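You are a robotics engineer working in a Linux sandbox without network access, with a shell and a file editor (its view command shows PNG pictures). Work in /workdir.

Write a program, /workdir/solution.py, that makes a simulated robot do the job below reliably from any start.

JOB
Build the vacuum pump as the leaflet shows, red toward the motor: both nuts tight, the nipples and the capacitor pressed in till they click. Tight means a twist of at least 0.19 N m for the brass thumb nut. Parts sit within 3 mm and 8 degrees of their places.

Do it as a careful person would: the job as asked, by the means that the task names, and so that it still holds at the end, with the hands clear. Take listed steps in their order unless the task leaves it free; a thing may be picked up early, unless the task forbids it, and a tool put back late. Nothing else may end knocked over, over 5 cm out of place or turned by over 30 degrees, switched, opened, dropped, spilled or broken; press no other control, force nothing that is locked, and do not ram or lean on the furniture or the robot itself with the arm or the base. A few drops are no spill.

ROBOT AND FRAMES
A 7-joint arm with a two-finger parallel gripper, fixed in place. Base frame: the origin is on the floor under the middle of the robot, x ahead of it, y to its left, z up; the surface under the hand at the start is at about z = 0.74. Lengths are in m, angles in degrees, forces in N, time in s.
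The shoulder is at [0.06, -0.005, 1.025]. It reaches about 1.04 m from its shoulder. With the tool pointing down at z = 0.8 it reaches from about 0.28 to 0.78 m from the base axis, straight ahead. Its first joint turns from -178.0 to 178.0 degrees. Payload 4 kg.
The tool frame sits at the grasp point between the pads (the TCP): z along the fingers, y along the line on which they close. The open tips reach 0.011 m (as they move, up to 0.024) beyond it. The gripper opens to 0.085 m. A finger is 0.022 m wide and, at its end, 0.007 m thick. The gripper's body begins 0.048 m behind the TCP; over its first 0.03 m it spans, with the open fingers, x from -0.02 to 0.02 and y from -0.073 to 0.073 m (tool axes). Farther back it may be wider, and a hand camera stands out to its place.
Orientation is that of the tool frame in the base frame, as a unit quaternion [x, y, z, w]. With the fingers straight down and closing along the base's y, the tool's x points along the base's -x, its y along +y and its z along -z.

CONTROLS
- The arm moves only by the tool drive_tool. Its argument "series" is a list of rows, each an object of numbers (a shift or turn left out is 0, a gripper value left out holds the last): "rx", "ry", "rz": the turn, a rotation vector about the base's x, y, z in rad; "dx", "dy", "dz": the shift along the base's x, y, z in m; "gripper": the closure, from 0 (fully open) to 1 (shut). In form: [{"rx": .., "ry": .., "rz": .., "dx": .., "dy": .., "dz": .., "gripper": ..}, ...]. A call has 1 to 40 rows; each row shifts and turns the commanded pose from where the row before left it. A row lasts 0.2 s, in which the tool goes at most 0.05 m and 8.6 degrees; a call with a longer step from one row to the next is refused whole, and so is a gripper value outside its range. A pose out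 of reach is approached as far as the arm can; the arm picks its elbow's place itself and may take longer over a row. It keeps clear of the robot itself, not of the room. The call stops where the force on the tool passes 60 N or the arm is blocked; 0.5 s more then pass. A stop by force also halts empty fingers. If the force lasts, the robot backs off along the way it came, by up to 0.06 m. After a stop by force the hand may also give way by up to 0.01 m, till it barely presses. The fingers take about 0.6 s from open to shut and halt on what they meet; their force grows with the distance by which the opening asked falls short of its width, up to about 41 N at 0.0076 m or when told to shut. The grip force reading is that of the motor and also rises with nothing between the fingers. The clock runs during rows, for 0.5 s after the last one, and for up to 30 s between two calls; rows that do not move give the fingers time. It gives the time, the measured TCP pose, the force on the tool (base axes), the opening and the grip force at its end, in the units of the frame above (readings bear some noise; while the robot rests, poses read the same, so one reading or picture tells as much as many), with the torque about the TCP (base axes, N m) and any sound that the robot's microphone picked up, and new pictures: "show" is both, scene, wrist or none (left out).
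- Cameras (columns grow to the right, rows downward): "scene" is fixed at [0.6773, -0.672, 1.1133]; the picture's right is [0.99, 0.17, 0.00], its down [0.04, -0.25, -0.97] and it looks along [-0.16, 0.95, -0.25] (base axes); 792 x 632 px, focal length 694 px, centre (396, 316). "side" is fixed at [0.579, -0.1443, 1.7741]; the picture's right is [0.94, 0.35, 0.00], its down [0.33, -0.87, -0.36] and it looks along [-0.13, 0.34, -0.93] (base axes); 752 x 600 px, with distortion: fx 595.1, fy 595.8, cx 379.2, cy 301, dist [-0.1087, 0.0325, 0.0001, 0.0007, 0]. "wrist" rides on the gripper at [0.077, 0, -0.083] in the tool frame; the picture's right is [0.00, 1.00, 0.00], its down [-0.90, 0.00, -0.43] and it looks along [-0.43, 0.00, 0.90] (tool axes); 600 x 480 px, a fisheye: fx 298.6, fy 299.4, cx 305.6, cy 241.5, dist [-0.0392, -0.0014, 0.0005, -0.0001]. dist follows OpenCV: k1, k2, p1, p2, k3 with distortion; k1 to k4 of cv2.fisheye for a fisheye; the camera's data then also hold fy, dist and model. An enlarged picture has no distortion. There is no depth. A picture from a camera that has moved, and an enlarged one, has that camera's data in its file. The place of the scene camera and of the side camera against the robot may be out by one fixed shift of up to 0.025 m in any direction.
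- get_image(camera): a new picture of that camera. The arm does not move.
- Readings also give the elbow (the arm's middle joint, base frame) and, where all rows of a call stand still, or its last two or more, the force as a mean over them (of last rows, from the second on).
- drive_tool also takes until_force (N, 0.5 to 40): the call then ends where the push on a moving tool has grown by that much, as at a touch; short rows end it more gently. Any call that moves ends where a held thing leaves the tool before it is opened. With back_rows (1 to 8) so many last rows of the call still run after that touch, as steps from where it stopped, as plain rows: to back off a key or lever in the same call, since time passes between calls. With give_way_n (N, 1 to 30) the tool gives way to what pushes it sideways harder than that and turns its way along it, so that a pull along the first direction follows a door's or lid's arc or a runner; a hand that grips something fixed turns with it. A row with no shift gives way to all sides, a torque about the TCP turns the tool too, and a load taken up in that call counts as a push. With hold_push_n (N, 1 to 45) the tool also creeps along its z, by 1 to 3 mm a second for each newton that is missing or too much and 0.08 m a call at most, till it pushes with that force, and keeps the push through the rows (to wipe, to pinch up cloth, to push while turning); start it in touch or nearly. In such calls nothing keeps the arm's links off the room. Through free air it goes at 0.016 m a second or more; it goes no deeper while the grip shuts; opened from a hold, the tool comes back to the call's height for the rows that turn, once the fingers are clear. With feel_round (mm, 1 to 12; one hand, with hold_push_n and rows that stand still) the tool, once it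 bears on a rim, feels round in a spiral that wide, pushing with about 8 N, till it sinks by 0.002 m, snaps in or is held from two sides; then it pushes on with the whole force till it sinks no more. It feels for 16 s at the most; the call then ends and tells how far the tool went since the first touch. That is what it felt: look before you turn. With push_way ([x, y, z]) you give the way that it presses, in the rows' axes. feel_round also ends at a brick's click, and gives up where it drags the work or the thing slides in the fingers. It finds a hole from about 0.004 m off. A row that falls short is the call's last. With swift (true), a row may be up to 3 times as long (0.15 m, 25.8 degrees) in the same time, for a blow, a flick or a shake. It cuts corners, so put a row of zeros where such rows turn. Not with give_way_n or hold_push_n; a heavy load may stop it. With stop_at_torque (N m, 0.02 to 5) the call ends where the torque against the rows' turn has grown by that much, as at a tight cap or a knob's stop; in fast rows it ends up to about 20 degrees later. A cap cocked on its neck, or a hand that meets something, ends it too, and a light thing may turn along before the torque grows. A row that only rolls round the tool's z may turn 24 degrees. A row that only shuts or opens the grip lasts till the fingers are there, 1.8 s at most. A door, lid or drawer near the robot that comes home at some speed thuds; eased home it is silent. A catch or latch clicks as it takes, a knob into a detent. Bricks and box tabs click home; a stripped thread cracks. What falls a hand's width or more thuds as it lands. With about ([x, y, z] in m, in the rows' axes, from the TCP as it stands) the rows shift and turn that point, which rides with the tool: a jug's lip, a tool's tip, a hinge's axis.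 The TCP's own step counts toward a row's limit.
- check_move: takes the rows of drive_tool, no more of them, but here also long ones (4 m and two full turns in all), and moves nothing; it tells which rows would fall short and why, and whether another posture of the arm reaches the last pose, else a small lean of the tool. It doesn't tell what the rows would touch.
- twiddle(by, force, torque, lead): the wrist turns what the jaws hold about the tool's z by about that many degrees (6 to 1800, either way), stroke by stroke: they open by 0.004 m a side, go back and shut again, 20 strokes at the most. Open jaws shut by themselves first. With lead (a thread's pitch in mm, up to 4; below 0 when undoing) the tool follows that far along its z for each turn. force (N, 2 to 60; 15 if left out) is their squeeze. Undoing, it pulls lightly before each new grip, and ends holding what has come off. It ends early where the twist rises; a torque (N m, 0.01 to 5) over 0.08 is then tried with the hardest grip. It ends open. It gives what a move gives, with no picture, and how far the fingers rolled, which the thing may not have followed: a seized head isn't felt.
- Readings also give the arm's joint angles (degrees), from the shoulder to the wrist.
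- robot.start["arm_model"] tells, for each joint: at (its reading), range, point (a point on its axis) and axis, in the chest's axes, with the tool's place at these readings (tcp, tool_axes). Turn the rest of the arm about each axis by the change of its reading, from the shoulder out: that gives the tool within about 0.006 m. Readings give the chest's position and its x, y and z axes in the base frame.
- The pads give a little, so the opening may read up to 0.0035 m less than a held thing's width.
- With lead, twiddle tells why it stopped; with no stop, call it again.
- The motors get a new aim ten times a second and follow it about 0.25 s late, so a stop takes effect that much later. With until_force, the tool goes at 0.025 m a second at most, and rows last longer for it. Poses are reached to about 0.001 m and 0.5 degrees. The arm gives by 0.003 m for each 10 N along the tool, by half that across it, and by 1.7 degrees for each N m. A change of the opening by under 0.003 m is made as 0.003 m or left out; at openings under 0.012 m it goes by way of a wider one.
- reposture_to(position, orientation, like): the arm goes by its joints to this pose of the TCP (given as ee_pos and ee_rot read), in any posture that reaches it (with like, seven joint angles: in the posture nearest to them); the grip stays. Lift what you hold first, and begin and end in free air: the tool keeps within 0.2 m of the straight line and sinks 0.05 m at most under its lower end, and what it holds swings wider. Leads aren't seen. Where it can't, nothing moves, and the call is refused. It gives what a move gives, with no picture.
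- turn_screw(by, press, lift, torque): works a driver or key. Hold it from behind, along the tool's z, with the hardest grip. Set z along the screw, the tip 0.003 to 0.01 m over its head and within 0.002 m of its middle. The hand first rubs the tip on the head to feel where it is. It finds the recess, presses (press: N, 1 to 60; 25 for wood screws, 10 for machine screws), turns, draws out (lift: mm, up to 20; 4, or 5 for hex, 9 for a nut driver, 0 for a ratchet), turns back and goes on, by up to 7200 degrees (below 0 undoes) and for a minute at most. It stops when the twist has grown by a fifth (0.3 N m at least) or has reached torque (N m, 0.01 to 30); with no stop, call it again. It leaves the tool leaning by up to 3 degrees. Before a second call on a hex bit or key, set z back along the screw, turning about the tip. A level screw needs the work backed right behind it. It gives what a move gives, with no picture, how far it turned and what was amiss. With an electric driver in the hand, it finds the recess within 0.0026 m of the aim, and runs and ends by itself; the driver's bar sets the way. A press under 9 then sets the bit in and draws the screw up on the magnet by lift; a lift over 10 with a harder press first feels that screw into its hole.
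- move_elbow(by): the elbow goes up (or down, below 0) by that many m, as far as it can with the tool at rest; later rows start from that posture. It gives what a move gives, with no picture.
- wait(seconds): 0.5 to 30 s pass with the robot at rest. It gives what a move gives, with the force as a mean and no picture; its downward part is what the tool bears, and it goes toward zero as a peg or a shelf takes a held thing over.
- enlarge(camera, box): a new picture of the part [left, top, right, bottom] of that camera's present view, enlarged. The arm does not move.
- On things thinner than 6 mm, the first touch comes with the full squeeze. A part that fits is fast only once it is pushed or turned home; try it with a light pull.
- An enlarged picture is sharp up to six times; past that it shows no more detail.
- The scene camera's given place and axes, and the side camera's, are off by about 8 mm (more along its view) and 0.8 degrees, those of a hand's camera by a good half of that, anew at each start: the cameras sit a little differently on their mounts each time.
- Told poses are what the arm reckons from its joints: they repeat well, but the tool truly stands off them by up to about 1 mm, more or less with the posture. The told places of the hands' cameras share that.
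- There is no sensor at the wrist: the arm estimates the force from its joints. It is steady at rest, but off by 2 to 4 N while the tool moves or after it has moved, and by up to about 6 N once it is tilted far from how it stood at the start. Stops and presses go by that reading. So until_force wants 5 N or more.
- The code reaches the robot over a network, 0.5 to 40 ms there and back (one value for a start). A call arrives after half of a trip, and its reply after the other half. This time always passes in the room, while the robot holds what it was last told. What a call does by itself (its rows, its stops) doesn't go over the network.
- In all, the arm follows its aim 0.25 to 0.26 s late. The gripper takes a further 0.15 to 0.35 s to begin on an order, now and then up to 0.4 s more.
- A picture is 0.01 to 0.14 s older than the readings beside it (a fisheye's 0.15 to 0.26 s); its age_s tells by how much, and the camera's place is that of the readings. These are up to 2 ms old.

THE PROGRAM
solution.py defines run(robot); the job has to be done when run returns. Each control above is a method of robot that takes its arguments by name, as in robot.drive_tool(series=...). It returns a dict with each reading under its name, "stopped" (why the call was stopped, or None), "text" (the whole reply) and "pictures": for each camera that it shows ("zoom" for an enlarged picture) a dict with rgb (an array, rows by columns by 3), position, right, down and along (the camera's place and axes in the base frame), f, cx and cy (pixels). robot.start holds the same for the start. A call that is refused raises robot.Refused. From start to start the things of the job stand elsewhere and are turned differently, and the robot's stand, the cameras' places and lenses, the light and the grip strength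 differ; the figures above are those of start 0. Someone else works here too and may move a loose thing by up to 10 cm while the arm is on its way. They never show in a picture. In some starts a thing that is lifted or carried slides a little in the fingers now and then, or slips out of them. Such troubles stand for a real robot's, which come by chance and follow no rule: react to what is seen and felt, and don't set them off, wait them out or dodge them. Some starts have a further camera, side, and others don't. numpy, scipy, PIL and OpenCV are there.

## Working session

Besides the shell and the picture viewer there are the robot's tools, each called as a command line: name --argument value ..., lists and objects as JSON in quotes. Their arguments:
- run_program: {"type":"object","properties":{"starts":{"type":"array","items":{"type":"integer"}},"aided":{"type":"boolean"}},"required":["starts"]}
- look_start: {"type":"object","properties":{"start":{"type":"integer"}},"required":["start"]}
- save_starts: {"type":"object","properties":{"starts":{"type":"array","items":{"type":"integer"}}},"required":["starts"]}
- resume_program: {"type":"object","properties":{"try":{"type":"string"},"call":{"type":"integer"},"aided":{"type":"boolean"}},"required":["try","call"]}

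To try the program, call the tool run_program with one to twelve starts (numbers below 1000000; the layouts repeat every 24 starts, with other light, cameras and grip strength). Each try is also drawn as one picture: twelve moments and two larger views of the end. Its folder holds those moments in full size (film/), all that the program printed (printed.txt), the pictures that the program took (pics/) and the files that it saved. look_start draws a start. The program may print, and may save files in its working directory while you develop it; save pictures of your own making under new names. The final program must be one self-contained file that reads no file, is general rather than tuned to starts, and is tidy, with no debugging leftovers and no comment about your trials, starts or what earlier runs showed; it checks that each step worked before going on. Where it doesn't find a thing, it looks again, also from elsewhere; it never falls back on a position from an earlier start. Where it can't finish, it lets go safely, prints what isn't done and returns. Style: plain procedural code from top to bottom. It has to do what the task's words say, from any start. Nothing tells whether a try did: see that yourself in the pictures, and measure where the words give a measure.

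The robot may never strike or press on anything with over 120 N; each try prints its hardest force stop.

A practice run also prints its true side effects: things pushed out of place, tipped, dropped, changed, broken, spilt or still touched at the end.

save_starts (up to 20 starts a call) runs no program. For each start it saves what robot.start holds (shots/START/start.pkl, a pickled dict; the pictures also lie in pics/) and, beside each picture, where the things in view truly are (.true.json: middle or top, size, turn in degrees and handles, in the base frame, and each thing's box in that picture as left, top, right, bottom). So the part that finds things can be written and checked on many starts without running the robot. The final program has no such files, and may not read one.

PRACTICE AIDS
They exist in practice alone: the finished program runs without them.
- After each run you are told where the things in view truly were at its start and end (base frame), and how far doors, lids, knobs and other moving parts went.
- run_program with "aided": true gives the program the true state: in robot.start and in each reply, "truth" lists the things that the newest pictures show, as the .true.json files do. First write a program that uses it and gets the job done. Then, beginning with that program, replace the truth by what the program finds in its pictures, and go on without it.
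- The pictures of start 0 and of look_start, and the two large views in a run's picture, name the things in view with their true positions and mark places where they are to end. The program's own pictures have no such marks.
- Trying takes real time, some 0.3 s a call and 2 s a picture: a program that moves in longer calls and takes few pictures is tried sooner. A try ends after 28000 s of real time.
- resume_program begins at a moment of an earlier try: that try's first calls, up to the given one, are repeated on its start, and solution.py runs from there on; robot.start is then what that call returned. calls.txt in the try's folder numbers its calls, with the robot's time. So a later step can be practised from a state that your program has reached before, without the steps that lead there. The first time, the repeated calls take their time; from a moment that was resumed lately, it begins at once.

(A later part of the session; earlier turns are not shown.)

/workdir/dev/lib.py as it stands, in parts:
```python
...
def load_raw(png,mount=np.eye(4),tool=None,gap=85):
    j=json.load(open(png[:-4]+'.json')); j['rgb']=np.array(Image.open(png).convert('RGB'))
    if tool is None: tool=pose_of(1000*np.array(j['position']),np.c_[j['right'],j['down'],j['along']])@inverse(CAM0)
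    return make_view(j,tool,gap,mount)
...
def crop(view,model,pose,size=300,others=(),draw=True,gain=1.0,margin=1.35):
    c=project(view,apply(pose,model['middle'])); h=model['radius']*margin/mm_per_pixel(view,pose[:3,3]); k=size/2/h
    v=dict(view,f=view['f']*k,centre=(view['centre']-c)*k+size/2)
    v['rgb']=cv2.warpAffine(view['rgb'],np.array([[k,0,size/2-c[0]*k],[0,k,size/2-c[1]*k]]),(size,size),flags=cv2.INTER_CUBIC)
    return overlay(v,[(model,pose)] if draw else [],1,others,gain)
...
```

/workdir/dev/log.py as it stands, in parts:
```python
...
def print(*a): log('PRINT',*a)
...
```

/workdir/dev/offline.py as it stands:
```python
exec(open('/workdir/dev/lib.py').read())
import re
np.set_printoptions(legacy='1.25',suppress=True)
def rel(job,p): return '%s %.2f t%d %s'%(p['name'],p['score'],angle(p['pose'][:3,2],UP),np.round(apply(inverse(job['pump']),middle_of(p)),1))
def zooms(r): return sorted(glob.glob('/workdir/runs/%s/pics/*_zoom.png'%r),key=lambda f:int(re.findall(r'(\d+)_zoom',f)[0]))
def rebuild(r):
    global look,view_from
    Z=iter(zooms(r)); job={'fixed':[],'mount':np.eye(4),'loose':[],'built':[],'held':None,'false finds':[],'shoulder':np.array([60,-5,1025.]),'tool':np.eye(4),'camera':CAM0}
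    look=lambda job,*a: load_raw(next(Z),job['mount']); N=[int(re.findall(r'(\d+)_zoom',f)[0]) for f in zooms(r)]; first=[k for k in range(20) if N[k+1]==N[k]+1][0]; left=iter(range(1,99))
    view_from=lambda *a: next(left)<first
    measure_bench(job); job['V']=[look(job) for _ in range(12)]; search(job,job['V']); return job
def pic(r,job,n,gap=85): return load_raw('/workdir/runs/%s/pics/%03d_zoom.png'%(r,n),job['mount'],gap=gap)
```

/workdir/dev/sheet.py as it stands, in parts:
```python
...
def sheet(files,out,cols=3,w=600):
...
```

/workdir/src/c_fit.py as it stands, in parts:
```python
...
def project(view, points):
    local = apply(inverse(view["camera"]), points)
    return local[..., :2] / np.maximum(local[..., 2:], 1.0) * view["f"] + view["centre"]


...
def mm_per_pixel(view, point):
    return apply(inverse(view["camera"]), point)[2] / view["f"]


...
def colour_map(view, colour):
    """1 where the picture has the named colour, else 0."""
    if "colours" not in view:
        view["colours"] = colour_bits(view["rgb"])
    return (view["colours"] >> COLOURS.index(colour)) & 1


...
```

run_program --starts '[412,413,414,415,416,417,418,419,420,421,422,423]'

```text
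start 412: the program ran to its end; ended at 1216 s after 618 calls; force stops 0; side effects: none; picture: runs/048_start412/film.png
truly, at the start (base frame, m): piston middle [0.467, 0.23, 0.759], turned 139.0 degrees; diaphragm middle [0.221, 0.546, 0.757], turned 132.0 degrees; chamber plate middle [0.296, 0.395, 0.756], turned -41.0 degrees; valve plate middle [0.167, 0.461, 0.755], turned 140.0 degrees; red valve middle [0.359, 0.252, 0.757], turned 123.0 degrees; blue valve middle [0.395, 0.353, 0.757], turned 20.0 degrees; pump gasket middle [0.42, 0.479, 0.759], turned -45.0 degrees; pump head middle [0.715, 0.183, 0.76], turned 138.0 degrees; steel collar middle [0.484, 0.102, 0.754], turned -3.0 degrees; steel collar middle [0.668, -0.008, 0.754], turned 140.0 degrees; brass thumb nut middle [0.641, 0.362, 0.757], turned -178.0 degrees; brass thumb nut middle [0.6, 0.023, 0.757], turned -175.0 degrees; red hose nipple middle [0.752, 0.081, 0.758], turned -40.0 degrees; blue hose nipple middle [0.636, -0.041, 0.758], turned 121.0 degrees; motor capacitor middle [0.627, 0.077, 0.762], turned 62.0 degrees; pump body middle [0.515, 0.313, 0.809], turned -45.0 degrees
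truly, at the end (base frame, m): piston middle [0.53, 0.278, 0.797], turned 63.0 degrees; diaphragm middle [0.53, 0.278, 0.813], turned -45.0 degrees; chamber plate middle [0.53, 0.278, 0.815], turned 136.0 degrees; valve plate middle [0.53, 0.277, 0.826], turned -45.0 degrees; red valve middle [0.521, 0.286, 0.832], turned 33.0 degrees; blue valve middle [0.539, 0.269, 0.832], turned -23.0 degrees; pump gasket middle [0.53, 0.278, 0.832], turned 135.0 degrees; pump head middle [0.53, 0.278, 0.844], turned -45.0 degrees; steel collar middle [0.503, 0.305, 0.851], turned -61.0 degrees; steel collar middle [0.557, 0.25, 0.851], turned 95.0 degrees; brass thumb nut middle [0.502, 0.306, 0.862], turned 84.0 degrees; brass thumb nut middle [0.558, 0.25, 0.862], turned 85.0 degrees; red hose nipple middle [0.521, 0.287, 0.863], turned -111.0 degrees; blue hose nipple middle [0.539, 0.27, 0.863], turned -160.0 degrees; motor capacitor middle [0.507, 0.374, 0.784], turned -24.0 degrees; pump body middle [0.516, 0.313, 0.809], turned -45.0 degrees
The pump is built.

start 413: the program ran to its end; ended at 1313 s after 687 calls; force stops 0; side effects: none; picture: runs/048_start413/film.png
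truly, at the start (base frame, m): piston middle [0.516, 0.18, 0.759], turned 125.0 degrees; diaphragm middle [0.442, 0.506, 0.767], turned 121.0 degrees; chamber plate middle [0.247, 0.513, 0.756], turned -101.0 degrees; valve plate middle [0.27, 0.365, 0.755], turned 41.0 degrees; red valve middle [0.413, 0.339, 0.757], turned -69.0 degrees; blue valve middle [0.488, 0.221, 0.757], turned -29.0 degrees; pump gasket middle [0.491, 0.48, 0.759], turned -45.0 degrees; pump head middle [0.77, 0.207, 0.76], turned -45.0 degrees; steel collar middle [0.889, 0.221, 0.744], turned -96.0 degrees; steel collar middle [0.75, 0.122, 0.754], turned -31.0 degrees; brass thumb nut middle [0.38, 0.29, 0.757], turned -112.0 degrees; brass thumb nut middle [0.723, 0.08, 0.757], turned 60.0 degrees; red hose nipple middle [0.723, -0.064, 0.758], turned 99.0 degrees; blue hose nipple middle [0.849, 0.061, 0.758], turned 75.0 degrees; motor capacitor middle [0.878, 0.141, 0.763], turned 138.0 degrees; pump body middle [0.586, 0.313, 0.809], turned -45.0 degrees
truly, at the end (base frame, m): piston middle [0.6, 0.278, 0.797], turned 64.0 degrees; diaphragm middle [0.6, 0.278, 0.813], turned -45.0 degrees; chamber plate middle [0.601, 0.277, 0.815], turned 135.0 degrees; valve plate middle [0.601, 0.277, 0.826], turned -45.0 degrees; red valve middle [0.593, 0.286, 0.832], turned -160.0 degrees; blue valve middle [0.61, 0.269, 0.832], turned -104.0 degrees; pump gasket middle [0.601, 0.277, 0.832], turned 135.0 degrees; pump head middle [0.601, 0.277, 0.844], turned -45.0 degrees; steel collar middle [0.628, 0.251, 0.851], turned -157.0 degrees; steel collar middle [0.572, 0.306, 0.851], turned -92.0 degrees; brass thumb nut middle [0.628, 0.25, 0.862], turned 114.0 degrees; brass thumb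 nut middle [0.573, 0.305, 0.862], turned -56.0 degrees; red hose nipple middle [0.592, 0.286, 0.863], turned -113.0 degrees; blue hose nipple middle [0.61, 0.268, 0.863], turned -113.0 degrees; motor capacitor middle [0.578, 0.374, 0.784], turned -34.0 degrees; pump body middle [0.586, 0.313, 0.809], turned -45.0 degrees
The pump is built.

start 414: the program ran to its end; ended at 1293 s after 681 calls; force stops 0; side effects: none; picture: runs/048_start414/film.png
truly, at the start (base frame, m): piston middle [0.304, 0.38, 0.759], turned -75.0 degrees; diaphragm middle [0.232, 0.533, 0.757], turned 104.0 degrees; chamber plate middle [0.122, 0.672, 0.756], turned 110.0 degrees; valve plate middle [0.366, 0.284, 0.755], turned 96.0 degrees; red valve middle [0.38, 0.399, 0.757], turned -42.0 degrees; blue valve middle [0.337, 0.431, 0.757], turned 19.0 degrees; pump gasket middle [0.349, 0.621, 0.759], turned -45.0 degrees; pump head middle [0.629, 0.349, 0.76], turned -45.0 degrees; steel collar middle [0.528, 0.264, 0.754], turned -125.0 degrees; steel collar middle [0.701, 0.238, 0.754], turned -109.0 degrees; brass thumb nut middle [0.509, 0.352, 0.757], turned -72.0 degrees; brass thumb nut middle [0.567, 0.078, 0.757], turned 99.0 degrees; red hose nipple middle [0.613, 0.123, 0.758], turned 143.0 degrees; blue hose nipple middle [0.69, 0.283, 0.758], turned -131.0 degrees; motor capacitor middle [0.626, 0.276, 0.762], turned 55.0 degrees
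truly, at the end (base frame, m): piston middle [0.459, 0.419, 0.797], turned -7.0 degrees; diaphragm middle [0.459, 0.42, 0.813], turned 135.0 degrees; chamber plate middle [0.459, 0.42, 0.815], turned 135.0 degrees; valve plate middle [0.459, 0.419, 0.826], turned 135.0 degrees; red valve middle [0.45, 0.428, 0.832], turned 26.0 degrees; blue valve middle [0.468, 0.411, 0.832], turned 94.0 degrees; pump gasket middle [0.459, 0.419, 0.832], turned -45.0 degrees; pump head middle [0.459, 0.42, 0.844], turned -45.0 degrees; steel collar middle [0.431, 0.447, 0.851], turned -22.0 degrees; steel collar middle [0.487, 0.392, 0.851], turned 176.0 degrees; brass thumb nut middle [0.431, 0.447, 0.862], turned -119.0 degrees; brass thumb nut middle [0.487, 0.392, 0.862], turned -27.0 degrees; red hose nipple middle [0.45, 0.428, 0.863], turned -11.0 degrees; blue hose nipple middle [0.468, 0.411, 0.863], turned 15.0 degrees; motor capacitor middle [0.436, 0.516, 0.784], turned -41.0 degrees; pump body middle [0.445, 0.455, 0.809], turned -45.0 degrees
red valve: it is no longer where it was
The pump is built.

start 415: the program ran to its end; ended at 1342 s after 676 calls; force stops 0; side effects: none; picture: runs/048_start415/film.png
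truly, at the start (base frame, m): piston middle [0.278, 0.351, 0.759], turned 30.0 degrees; diaphragm middle [0.195, 0.596, 0.761], turned 0.0 degrees; chamber plate middle [0.248, 0.215, 0.754], turned -40.0 degrees; valve plate middle [0.096, 0.424, 0.755], turned 52.0 degrees; red valve middle [0.344, 0.256, 0.757], turned -63.0 degrees; blue valve middle [0.245, 0.317, 0.757], turned 137.0 degrees; pump gasket middle [0.349, 0.479, 0.759], turned -45.0 degrees; pump head middle [0.755, 0.148, 0.76], turned 76.0 degrees; steel collar middle [0.303, 0.147, 0.744], turned -69.0 degrees; steel collar middle [0.619, 0.132, 0.754], turned 47.0 degrees; brass thumb nut middle [0.443, 0.155, 0.757], turned 121.0 degrees; brass thumb nut middle [0.537, 0.098, 0.757], turned 120.0 degrees; red hose nipple middle [0.681, 0.06, 0.758], turned 61.0 degrees; blue hose nipple middle [0.547, 0.025, 0.758], turned 114.0 degrees; motor capacitor middle [0.619, 0.011, 0.762], turned 28.0 degrees; pump body middle [0.445, 0.313, 0.809], turned -45.0 degrees
truly, at the end (base frame, m): piston middle [0.459, 0.278, 0.797], turned -75.0 degrees; diaphragm middle [0.46, 0.278, 0.813], turned -45.0 degrees; chamber plate middle [0.46, 0.278, 0.815], turned -45.0 degrees; valve plate middle [0.46, 0.278, 0.826], turned -45.0 degrees; red valve middle [0.451, 0.286, 0.832], turned -154.0 degrees; blue valve middle [0.469, 0.269, 0.832], turned 35.0 degrees; pump gasket middle [0.46, 0.278, 0.832], turned 135.0 degrees; pump head middle [0.46, 0.278, 0.844], turned -45.0 degrees; steel collar middle [0.432, 0.306, 0.851], turned -144.0 degrees; steel collar middle [0.487, 0.251, 0.851], turned -14.0 degrees; brass thumb nut middle [0.432, 0.306, 0.862], turned 4.0 degrees; brass thumb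 nut middle [0.487, 0.25, 0.862], turned -4.0 degrees; red hose nipple middle [0.451, 0.287, 0.863], turned -79.0 degrees; blue hose nipple middle [0.468, 0.269, 0.863], turned -79.0 degrees; motor capacitor middle [0.437, 0.374, 0.785], turned -34.0 degrees; pump body middle [0.445, 0.313, 0.809], turned -45.0 degrees
The pump is built.

start 416: the program ran to its end; ended at 1353 s after 713 calls; force stops 0; side effects: none; picture: runs/048_start416/film.png
truly, at the start (base frame, m): piston middle [0.557, 0.321, 0.759], turned 115.0 degrees; diaphragm middle [0.724, 0.438, 0.756], turned -12.0 degrees; chamber plate middle [0.47, 0.545, 0.756], turned -19.0 degrees; valve plate middle [0.395, 0.417, 0.755], turned 87.0 degrees; red valve middle [0.455, 0.3, 0.757], turned 138.0 degrees; blue valve middle [0.462, 0.126, 0.757], turned -75.0 degrees; pump gasket middle [0.636, 0.342, 0.759], turned -90.0 degrees; pump head middle [0.653, -0.057, 0.76], turned 88.0 degrees; steel collar middle [0.726, 0.155, 0.748], turned -89.0 degrees; steel collar middle [0.483, -0.111, 0.754], turned 14.0 degrees; brass thumb nut middle [0.424, -0.029, 0.757], turned 85.0 degrees; brass thumb nut middle [0.538, -0.154, 0.757], turned 5.0 degrees; red hose nipple middle [0.683, -0.155, 0.758], turned -164.0 degrees; blue hose nipple middle [0.416, -0.148, 0.758], turned 45.0 degrees; motor capacitor middle [0.476, -0.18, 0.762], turned 18.0 degrees; pump body middle [0.586, 0.157, 0.809], turned -90.0 degrees
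truly, at the end (base frame, m): piston middle [0.571, 0.122, 0.797], turned 173.0 degrees; diaphragm middle [0.571, 0.123, 0.813], turned 90.0 degrees; chamber plate middle [0.571, 0.123, 0.815], turned 90.0 degrees; valve plate middle [0.572, 0.123, 0.826], turned 90.0 degrees; red valve middle [0.571, 0.135, 0.832], turned -163.0 degrees; blue valve middle [0.572, 0.11, 0.832], turned 1.0 degrees; pump gasket middle [0.571, 0.122, 0.832], turned -90.0 degrees; pump head middle [0.571, 0.123, 0.844], turned -90.0 degrees; steel collar middle [0.571, 0.162, 0.851], turned -113.0 degrees; steel collar middle [0.571, 0.083, 0.851], turned 112.0 degrees; brass thumb nut middle [0.571, 0.161, 0.862], turned 119.0 degrees; brass thumb nut middle [0.571, 0.083, 0.862], turned 29.0 degrees; red hose nipple middle [0.571, 0.135, 0.863], turned -35.0 degrees; blue hose nipple middle [0.571, 0.11, 0.863], turned -164.0 degrees; motor capacitor middle [0.623, 0.206, 0.784], turned -126.0 degrees; pump body middle [0.586, 0.157, 0.809], turned -90.0 degrees
nut: it slipped out of the fingers
The pump is built.

start 417: the program ran to its end; ended at 1314 s after 708 calls; force stops 0; side effects: none; picture: runs/048_start417/film.png
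truly, at the start (base frame, m): piston middle [0.438, 0.377, 0.759], turned -45.0 degrees; diaphragm middle [0.428, 0.527, 0.766], turned 173.0 degrees; chamber plate middle [0.452, 0.19, 0.756], turned -120.0 degrees; valve plate middle [0.267, 0.395, 0.755], turned 39.0 degrees; red valve middle [0.495, 0.279, 0.757], turned -34.0 degrees; blue valve middle [0.439, 0.295, 0.757], turned 28.0 degrees; pump gasket middle [0.491, 0.479, 0.759], turned -45.0 degrees; pump head middle [0.718, -0.062, 0.76], turned -151.0 degrees; steel collar middle [0.609, 0.158, 0.754], turned -156.0 degrees; steel collar middle [0.606, 0.026, 0.754], turned -29.0 degrees; brass thumb nut middle [0.36, 0.295, 0.757], turned -10.0 degrees; brass thumb nut middle [0.703, 0.038, 0.757], turned -33.0 degrees; red hose nipple middle [0.807, 0.004, 0.758], turned 98.0 degrees; blue hose nipple middle [0.781, 0.111, 0.758], turned 85.0 degrees; motor capacitor middle [0.851, 0.076, 0.762], turned 16.0 degrees; pump body middle [0.586, 0.313, 0.809], turned -45.0 degrees
truly, at the end (base frame, m): piston middle [0.601, 0.278, 0.797], turned -135.0 degrees; diaphragm middle [0.6, 0.278, 0.813], turned 135.0 degrees; chamber plate middle [0.601, 0.278, 0.815], turned 134.0 degrees; valve plate middle [0.6, 0.277, 0.826], turned -45.0 degrees; red valve middle [0.592, 0.286, 0.832], turned -124.0 degrees; blue valve middle [0.61, 0.268, 0.832], turned -62.0 degrees; pump gasket middle [0.601, 0.278, 0.832], turned 135.0 degrees; pump head middle [0.6, 0.278, 0.844], turned -45.0 degrees; steel collar middle [0.573, 0.305, 0.851], turned 144.0 degrees; steel collar middle [0.628, 0.25, 0.851], turned -68.0 degrees; brass thumb nut middle [0.628, 0.25, 0.862], turned -173.0 degrees; brass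 thumb nut middle [0.573, 0.305, 0.862], turned -129.0 degrees; red hose nipple middle [0.591, 0.287, 0.863], turned 168.0 degrees; blue hose nipple middle [0.609, 0.269, 0.863], turned 168.0 degrees; motor capacitor middle [0.578, 0.374, 0.784], turned -56.0 degrees; pump body middle [0.587, 0.313, 0.809], turned -45.0 degrees
The pump is built.

start 418: the program ran to its end; ended at 1359 s after 702 calls; force stops 0; side effects: none; picture: runs/048_start418/film.png
truly, at the start (base frame, m): piston middle [0.44, 0.273, 0.759], turned -136.0 degrees; diaphragm middle [0.387, 0.413, 0.757], turned -140.0 degrees; chamber plate middle [0.294, 0.447, 0.756], turned 41.0 degrees; valve plate middle [0.422, 0.124, 0.755], turned -31.0 degrees; red valve middle [0.469, 0.247, 0.757], turned -123.0 degrees; blue valve middle [0.475, 0.163, 0.757], turned 67.0 degrees; pump gasket middle [0.491, 0.409, 0.759], turned -45.0 degrees; pump head middle [0.77, 0.136, 0.76], turned -45.0 degrees; steel collar middle [0.484, 0.077, 0.754], turned 41.0 degrees; steel collar middle [0.701, -0.056, 0.754], turned 6.0 degrees; brass thumb nut middle [0.655, 0.078, 0.757], turned 24.0 degrees; brass thumb nut middle [0.917, 0.063, 0.757], turned 61.0 degrees; red hose nipple middle [0.743, 0.08, 0.758], turned -17.0 degrees; blue hose nipple middle [0.873, 0.005, 0.758], turned 119.0 degrees; motor capacitor middle [0.757, -0.023, 0.762], turned -46.0 degrees; pump body middle [0.586, 0.243, 0.809], turned -45.0 degrees
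truly, at the end (base frame, m): piston middle [0.601, 0.207, 0.797], turned 148.0 degrees; diaphragm middle [0.601, 0.207, 0.813], turned 135.0 degrees; chamber plate middle [0.601, 0.207, 0.815], turned -45.0 degrees; valve plate middle [0.601, 0.207, 0.826], turned -46.0 degrees; red valve middle [0.592, 0.215, 0.832], turned 162.0 degrees; pump gasket middle [0.601, 0.207, 0.832], turned -46.0 degrees; pump head middle [0.601, 0.207, 0.844], turned -46.0 degrees; steel collar middle [0.573, 0.234, 0.851], turned -21.0 degrees; steel collar middle [0.629, 0.179, 0.851], turned -39.0 degrees; brass thumb nut middle [0.573, 0.235, 0.862], turned -87.0 degrees; brass thumb nut middle [0.628, 0.179, 0.862], turned -17.0 degrees; red hose nipple middle [0.592, 0.216, 0.863], turned -140.0 degrees; blue hose nipple middle [0.61, 0.198, 0.863], turned 168.0 degrees; motor capacitor middle [0.579, 0.304, 0.785], turned -55.0 degrees; pump body middle [0.587, 0.243, 0.809], turned -45.0 degrees; vacuum pump board middle [0.562, 0.218, 0.749], turned -45.0 degrees
piston: it does not show in its place
The pump is built.

start 419: the program ran to its end; ended at 1349 s after 734 calls; force stops 0; side effects: none; picture: runs/048_start419/film.png
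truly, at the start (base frame, m): piston middle [0.327, 0.38, 0.759], turned 36.0 degrees; diaphragm middle [0.172, 0.305, 0.757], turned -53.0 degrees; chamber plate middle [0.088, 0.457, 0.756], turned -164.0 degrees; valve plate middle [0.324, 0.612, 0.755], turned 35.0 degrees; red valve middle [0.371, 0.241, 0.757], turned -127.0 degrees; blue valve middle [0.264, 0.307, 0.757], turned 52.0 degrees; pump gasket middle [0.349, 0.479, 0.759], turned -45.0 degrees; pump head middle [0.746, 0.1, 0.76], turned 29.0 degrees; steel collar middle [0.385, 0.131, 0.754], turned 95.0 degrees; steel collar middle [0.673, 0.025, 0.754], turned 126.0 degrees; brass thumb nut middle [0.337, 0.198, 0.757], turned 162.0 degrees; brass thumb nut middle [0.596, 0.146, 0.757], turned 44.0 degrees; red hose nipple middle [0.523, 0.013, 0.758], turned 132.0 degrees; blue hose nipple middle [0.494, 0.031, 0.758], turned 19.0 degrees; motor capacitor middle [0.568, 0.004, 0.762], turned 31.0 degrees; pump body middle [0.445, 0.313, 0.809], turned -45.0 degrees
truly, at the end (base frame, m): piston middle [0.459, 0.278, 0.797], turned -70.0 degrees; diaphragm middle [0.458, 0.278, 0.813], turned 135.0 degrees; chamber plate middle [0.46, 0.277, 0.815], turned 135.0 degrees; valve plate middle [0.459, 0.278, 0.826], turned -45.0 degrees; red valve middle [0.45, 0.287, 0.832], turned 158.0 degrees; blue valve middle [0.468, 0.269, 0.832], turned -53.0 degrees; pump gasket middle [0.459, 0.278, 0.832], turned 135.0 degrees; pump head middle [0.46, 0.277, 0.844], turned -45.0 degrees; steel collar middle [0.432, 0.305, 0.851], turned 21.0 degrees; steel collar middle [0.486, 0.25, 0.851], turned 95.0 degrees; brass thumb nut middle [0.487, 0.25, 0.862], turned 46.0 degrees; brass thumb nut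 middle [0.432, 0.306, 0.862], turned -52.0 degrees; red hose nipple middle [0.451, 0.286, 0.863], turned 131.0 degrees; blue hose nipple middle [0.468, 0.269, 0.863], turned -79.0 degrees; motor capacitor middle [0.437, 0.374, 0.785], turned 11.0 degrees; pump body middle [0.445, 0.313, 0.809], turned -45.0 degrees
collar: it slipped out of the fingers
red nipple: it slipped out of the fingers
The pump is built.

start 420: the program ran to its end; ended at 1404 s after 767 calls; force stops 0; side effects: none; picture: runs/048_start420/film.png
truly, at the start (base frame, m): piston middle [0.419, 0.35, 0.759], turned 128.0 degrees; diaphragm middle [0.321, 0.642, 0.767], turned 132.0 degrees; chamber plate middle [0.28, 0.71, 0.756], turned -176.0 degrees; valve plate middle [0.213, 0.431, 0.755], turned -168.0 degrees; red valve middle [0.367, 0.412, 0.757], turned 100.0 degrees; blue valve middle [0.395, 0.308, 0.757], turned -49.0 degrees; pump gasket middle [0.42, 0.55, 0.759], turned -45.0 degrees; pump head middle [0.735, 0.306, 0.76], turned -39.0 degrees; steel collar middle [0.868, 0.212, 0.754], turned 23.0 degrees; steel collar middle [0.565, 0.08, 0.754], turned 14.0 degrees; brass thumb nut middle [0.506, 0.238, 0.757], turned -28.0 degrees; brass thumb nut middle [0.622, 0.012, 0.757], turned -94.0 degrees; red hose nipple middle [0.637, 0.109, 0.758], turned 159.0 degrees; blue hose nipple middle [0.687, 0.261, 0.758], turned -55.0 degrees; motor capacitor middle [0.683, 0.048, 0.763], turned -102.0 degrees
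truly, at the end (base frame, m): piston middle [0.53, 0.349, 0.797], turned 38.0 degrees; diaphragm middle [0.53, 0.349, 0.813], turned -45.0 degrees; chamber plate middle [0.53, 0.349, 0.815], turned 135.0 degrees; valve plate middle [0.531, 0.349, 0.826], turned 135.0 degrees; red valve middle [0.522, 0.357, 0.832], turned -12.0 degrees; blue valve middle [0.539, 0.34, 0.832], turned -136.0 degrees; pump gasket middle [0.53, 0.349, 0.832], turned 135.0 degrees; pump head middle [0.529, 0.349, 0.844], turned -45.0 degrees; steel collar middle [0.558, 0.321, 0.851], turned 12.0 degrees; steel collar middle [0.502, 0.376, 0.851], turned -47.0 degrees; brass thumb nut middle [0.502, 0.376, 0.862], turned -171.0 degrees; brass thumb nut middle [0.557, 0.321, 0.862], turned 152.0 degrees; red hose nipple middle [0.52, 0.357, 0.863], turned -176.0 degrees; blue hose nipple middle [0.538, 0.34, 0.863], turned -119.0 degrees; motor capacitor middle [0.507, 0.445, 0.784], turned -63.0 degrees; pump body middle [0.516, 0.384, 0.809], turned -45.0 degrees
valve plate: it slipped out of the fingers
valve plate: it slipped out of the fingers
head: it slipped out of the fingers
The pump is built.

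start 421: the program ran to its end; ended at 1312 s after 673 calls; force stops 0; side effects: none; picture: runs/048_start421/film.png
truly, at the start (base frame, m): piston middle [0.426, 0.252, 0.759], turned 109.0 degrees; diaphragm middle [0.155, 0.421, 0.757], turned -64.0 degrees; chamber plate middle [0.223, 0.523, 0.756], turned -128.0 degrees; valve plate middle [0.474, 0.14, 0.755], turned 13.0 degrees; red valve middle [0.378, 0.33, 0.757], turned 26.0 degrees; blue valve middle [0.334, 0.31, 0.757], turned -38.0 degrees; pump gasket middle [0.42, 0.479, 0.759], turned -45.0 degrees; pump head middle [0.699, 0.207, 0.76], turned -45.0 degrees; steel collar middle [0.37, 0.155, 0.748], turned 125.0 degrees; steel collar middle [0.772, 0.161, 0.754], turned -180.0 degrees; brass thumb nut middle [0.783, -0.004, 0.747], turned 116.0 degrees; brass thumb nut middle [0.646, -0.054, 0.757], turned -114.0 degrees; red hose nipple middle [0.794, 0.096, 0.758], turned -143.0 degrees; blue hose nipple middle [0.75, 0.024, 0.758], turned 28.0 degrees; motor capacitor middle [0.623, 0.018, 0.762], turned 71.0 degrees; pump body middle [0.515, 0.313, 0.809], turned -45.0 degrees
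truly, at the end (base frame, m): piston middle [0.53, 0.278, 0.797], turned 49.0 degrees; diaphragm middle [0.53, 0.278, 0.813], turned 135.0 degrees; chamber plate middle [0.53, 0.277, 0.815], turned 134.0 degrees; valve plate middle [0.53, 0.278, 0.826], turned -45.0 degrees; red valve middle [0.521, 0.286, 0.832], turned -64.0 degrees; blue valve middle [0.539, 0.269, 0.832], turned -126.0 degrees; pump gasket middle [0.53, 0.277, 0.832], turned 135.0 degrees; pump head middle [0.53, 0.278, 0.844], turned -45.0 degrees; steel collar middle [0.503, 0.306, 0.851], turned 83.0 degrees; steel collar middle [0.557, 0.25, 0.851], turned 111.0 degrees; brass thumb nut middle [0.557, 0.25, 0.862], turned 57.0 degrees; brass thumb nut middle [0.502, 0.306, 0.862], turned 154.0 degrees; red hose nipple middle [0.522, 0.287, 0.863], turned 169.0 degrees; blue hose nipple middle [0.539, 0.269, 0.863], turned -112.0 degrees; motor capacitor middle [0.507, 0.374, 0.784], turned -96.0 degrees; pump body middle [0.516, 0.313, 0.809], turned -45.0 degrees
The pump is built.

start 422: the program ran to its end; ended at 1224 s after 632 calls; force stops 0; side effects: none; picture: runs/048_start422/film.png
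truly, at the start (base frame, m): piston middle [0.592, 0.256, 0.759], turned 167.0 degrees; diaphragm middle [0.701, 0.391, 0.765], turned 127.0 degrees; chamber plate middle [0.488, 0.423, 0.756], turned 62.0 degrees; valve plate middle [0.477, 0.282, 0.755], turned -144.0 degrees; red valve middle [0.528, 0.209, 0.757], turned -173.0 degrees; blue valve middle [0.527, 0.141, 0.757], turned 70.0 degrees; pump gasket middle [0.686, 0.292, 0.759], turned -90.0 degrees; pump head middle [0.627, -0.23, 0.76], turned 95.0 degrees; steel collar middle [0.725, 0.036, 0.754], turned -78.0 degrees; steel collar middle [0.685, -0.228, 0.754], turned -98.0 degrees; brass thumb nut middle [0.478, -0.021, 0.757], turned 103.0 degrees; brass thumb nut middle [0.74, -0.245, 0.757], turned -97.0 degrees; red hose nipple middle [0.565, -0.097, 0.758], turned 20.0 degrees; blue hose nipple middle [0.57, -0.245, 0.758], turned -28.0 degrees; motor capacitor middle [0.532, -0.207, 0.762], turned -22.0 degrees; pump body middle [0.636, 0.107, 0.809], turned -90.0 degrees
truly, at the end (base frame, m): piston middle [0.621, 0.072, 0.797], turned -132.0 degrees; diaphragm middle [0.622, 0.072, 0.813], turned -90.0 degrees; chamber plate middle [0.621, 0.072, 0.815], turned 90.0 degrees; valve plate middle [0.622, 0.072, 0.826], turned -90.0 degrees; red valve middle [0.622, 0.084, 0.832], turned -113.0 degrees; blue valve middle [0.622, 0.059, 0.832], turned 146.0 degrees; pump gasket middle [0.621, 0.072, 0.832], turned -90.0 degrees; pump head middle [0.621, 0.072, 0.844], turned -90.0 degrees; steel collar middle [0.622, 0.111, 0.851], turned 11.0 degrees; steel collar middle [0.622, 0.033, 0.851], turned 7.0 degrees; brass thumb nut middle [0.621, 0.111, 0.862], turned 127.0 degrees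; brass thumb nut middle [0.621, 0.033, 0.862], turned -56.0 degrees; red hose nipple middle [0.621, 0.084, 0.863], turned -5.0 degrees; blue hose nipple middle [0.621, 0.059, 0.863], turned 42.0 degrees; motor capacitor middle [0.673, 0.156, 0.785], turned -66.0 degrees; pump body middle [0.636, 0.107, 0.809], turned -90.0 degrees
The pump is built.

start 423: the program ran to its end; ended at 1222 s after 652 calls; force stops 0; side effects: none; picture: runs/048_start423/film.png
truly, at the start (base frame, m): piston middle [0.526, 0.307, 0.759], turned -90.0 degrees; diaphragm middle [0.681, 0.391, 0.763], turned -64.0 degrees; chamber plate middle [0.531, 0.472, 0.756], turned -90.0 degrees; valve plate middle [0.412, 0.49, 0.755], turned -126.0 degrees; red valve middle [0.451, 0.277, 0.757], turned -90.0 degrees; blue valve middle [0.503, 0.224, 0.757], turned -143.0 degrees; pump gasket middle [0.636, 0.342, 0.759], turned -90.0 degrees; pump head middle [0.677, -0.057, 0.76], turned -35.0 degrees; steel collar middle [0.426, 0.231, 0.754], turned -173.0 degrees; steel collar middle [0.696, -0.134, 0.754], turned -81.0 degrees; brass thumb nut middle [0.476, 0.058, 0.757], turned -74.0 degrees; brass thumb nut middle [0.518, -0.195, 0.757], turned -14.0 degrees; red hose nipple middle [0.542, -0.072, 0.758], turned 105.0 degrees; blue hose nipple middle [0.396, -0.176, 0.758], turned -154.0 degrees; motor capacitor middle [0.592, -0.096, 0.762], turned 10.0 degrees; pump body middle [0.586, 0.157, 0.809], turned -90.0 degrees
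truly, at the end (base frame, m): piston middle [0.571, 0.122, 0.797], turned -30.0 degrees; diaphragm middle [0.571, 0.123, 0.813], turned -90.0 degrees; chamber plate middle [0.572, 0.123, 0.815], turned -90.0 degrees; valve plate middle [0.571, 0.122, 0.826], turned -91.0 degrees; red valve middle [0.572, 0.135, 0.832], turned -31.0 degrees; blue valve middle [0.571, 0.109, 0.832], turned -68.0 degrees; pump gasket middle [0.571, 0.123, 0.832], turned -90.0 degrees; pump head middle [0.571, 0.123, 0.844], turned -90.0 degrees; steel collar middle [0.571, 0.162, 0.851], turned -113.0 degrees; steel collar middle [0.571, 0.083, 0.851], turned 23.0 degrees; brass thumb nut middle [0.571, 0.161, 0.862], turned -45.0 degrees; brass thumb nut middle [0.571, 0.083, 0.862], turned 46.0 degrees; red hose nipple middle [0.571, 0.136, 0.863], turned -56.0 degrees; blue hose nipple middle [0.571, 0.111, 0.863], turned -18.0 degrees; motor capacitor middle [0.623, 0.206, 0.784], turned -156.0 degrees; pump body middle [0.586, 0.157, 0.809], turned -90.0 degrees
The pump is built.
```

```bash
cd /workdir; sort -k3 -n /tmp/w/mem.log | head -1; tail -1 /tmp/w/mem.log; pkill -f "seq 1 3000"; cat /tmp/w/t9.py
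```

```text
13:38:27 MemAvailable: 1095788 kB oom_kill 1
14:43:03 MemAvailable: 3679508 kB oom_kill 1
exec(open('/workdir/dev/offline.py').read())
P={'039_start296':(571,122),'039_start297':(601,277),'039_start298':(601,207),'039_start299':(460,277),'039_start300':(530,349),'039_start302':(622,72),
'040_start303':(571,122),'040_start305':(495,242),'040_start306':(530,278),'040_start307':(530,207),'040_start308':(530,278),'040_start309':(495,313)}
A=[];B=[]
for r,(x,y) in P.items():
    p=np.array([x,y,832.]); Z=zooms(r); N=[int(re.findall(r'(\d+)_zoom',f)[0]) for f in Z]
    pairs=[k for k in range(len(Z)-1) if N[k+1]==N[k]+1 and N[k]>150]
    for i,k in enumerate(pairs):
        v=load_raw(Z[k]); g=colour_map(v,'green'); n=len(g)
        if g[n//4:3*n//4,n//4:3*n//4].mean()>0.2: break
    v=load_raw(Z[pairs[i-1]+1]); c=project(v,p[None])[0]; s=50/mm_per_pixel(v,p)
    A.append(np.array(Image.open(Z[pairs[i-1]+1]).convert('RGB').crop((c[0]-s,c[1]-s,c[0]+s,c[1]+s))))
    print(r,N[pairs[i-1]+1]); B.append(np.array(Image.open(Z[-1]).convert('RGB')))
sheet(A,'/tmp/w/valves.png',4,300); sheet(B,'/tmp/w/ends.png',4,360)
```

```bash
cd /workdir && cat > dev/verify.py <<'EOF'
exec(open('/workdir/dev/offline.py').read())
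P=eval(sys.argv[2]); A=[];B=[]
for s,(x,y) in P.items():
    r='%s_start%d'%(sys.argv[1],s)
    p=np.array([x,y,832.]); Z=zooms(r); N=[int(re.findall(r'(\d+)_zoom',f)[0]) for f in Z]
    pairs=[k for k in range(len(Z)-1) if N[k+1]==N[k]+1 and N[k]>150]
    for i,k in enumerate(pairs):
        v=load_raw(Z[k]); g=colour_map(v,'green'); n=len(g)
        if g[n//4:3*n//4,n//4:3*n//4].mean()>0.2: break
    v=load_raw(Z[pairs[i-1]+1]); c=project(v,p[None])[0]; s=50/mm_per_pixel(v,p)
    A.append(np.array(Image.open(Z[pairs[i-1]+1]).convert('RGB').crop((c[0]-s,c[1]-s,c[0]+s,c[1]+s))))
    B.append(np.array(Image.open(Z[-1]).convert('RGB')))
sheet(A,'/tmp/w/valves.png',4,260); sheet(B,'/tmp/w/ends.png',4,330)
EOF
python3 dev/verify.py 048 "{412:(530,278),413:(601,277),414:(459,420),415:(460,278),416:(571,123),417:(601,278),418:(601,207),419:(459,278),420:(530,349),421:(530,278),422:(621,72),423:(571,122)}"
```

```text
(no output)
```

View /tmp/w/valves.png

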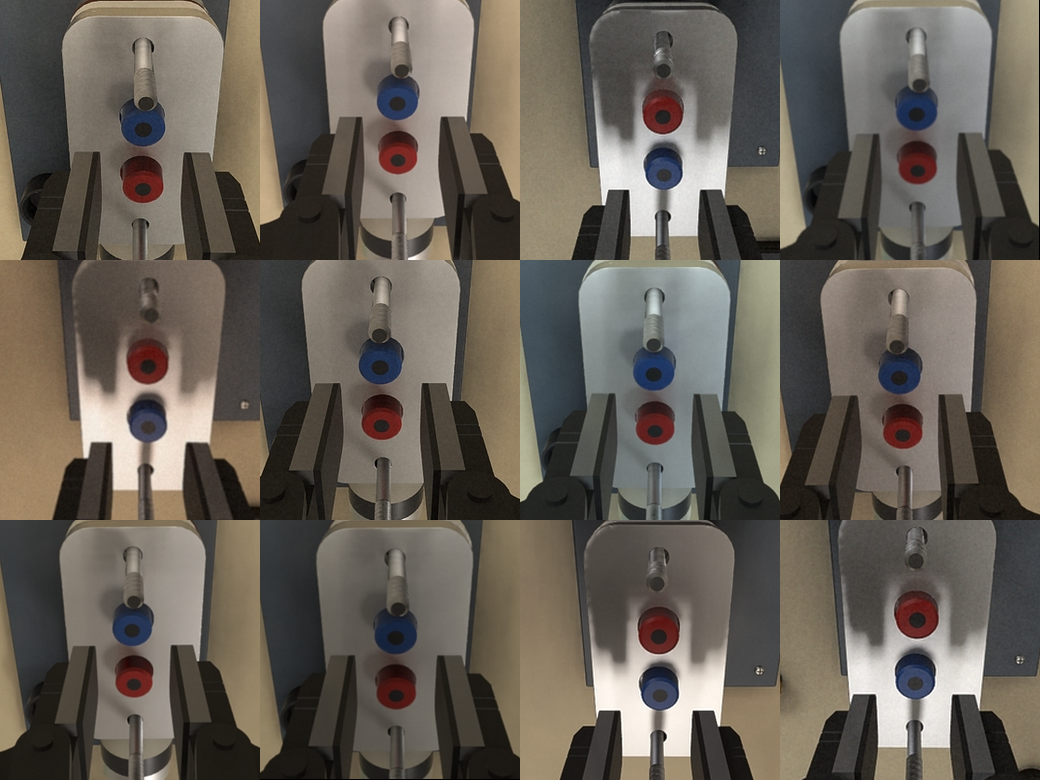

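View /tmp/w/ends.png

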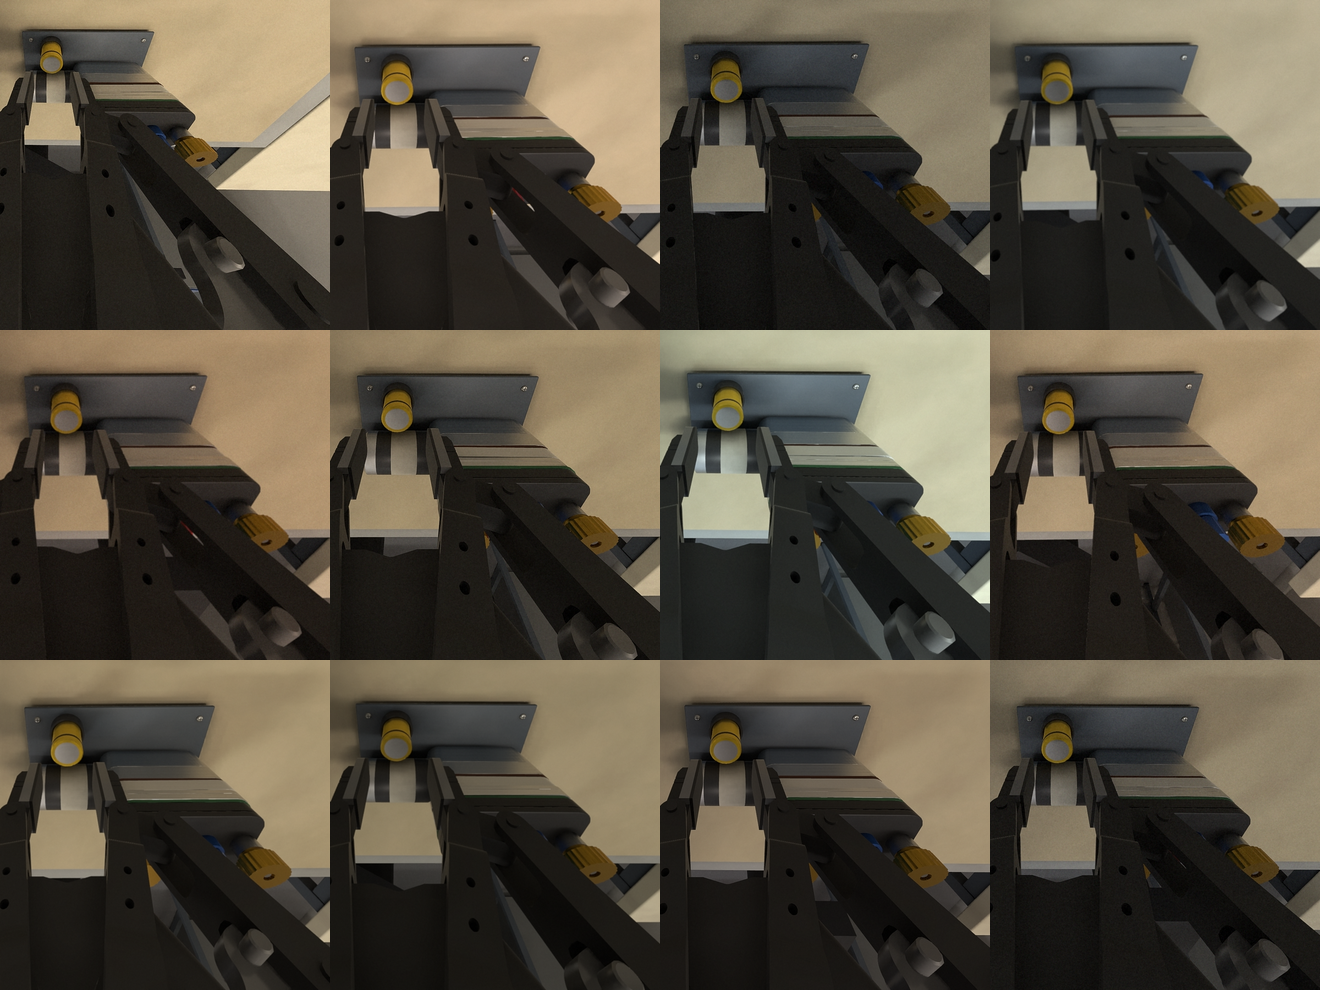

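```bash
cd /workdir && python3 - <<'EOF'
exec(open('/workdir/dev/offline.py').read())
r='048_start418'; p=np.array([601,207,832.]); Z=zooms(r); N=[int(re.findall(r'(\d+)_zoom',f)[0]) for f in Z]
G=[]
for k in range(len(Z)-1):
    if N[k+1]==N[k]+1 and N[k]>150:
        v=load_raw(Z[k]); g=colour_map(v,'green'); n=len(g)
        if g[n//4:3*n//4,n//4:3*n//4].mean()>0.1: G.append(k)
print([N[k] for k in G]); sheet([np.array(Image.open(Z[k]).convert('RGB')) for k in G[:3]],'/tmp/w/a.png',3,300)
EOF
cmp solution.py dev/clean48.py && echo same
```

```text
[326, 336]
same
```

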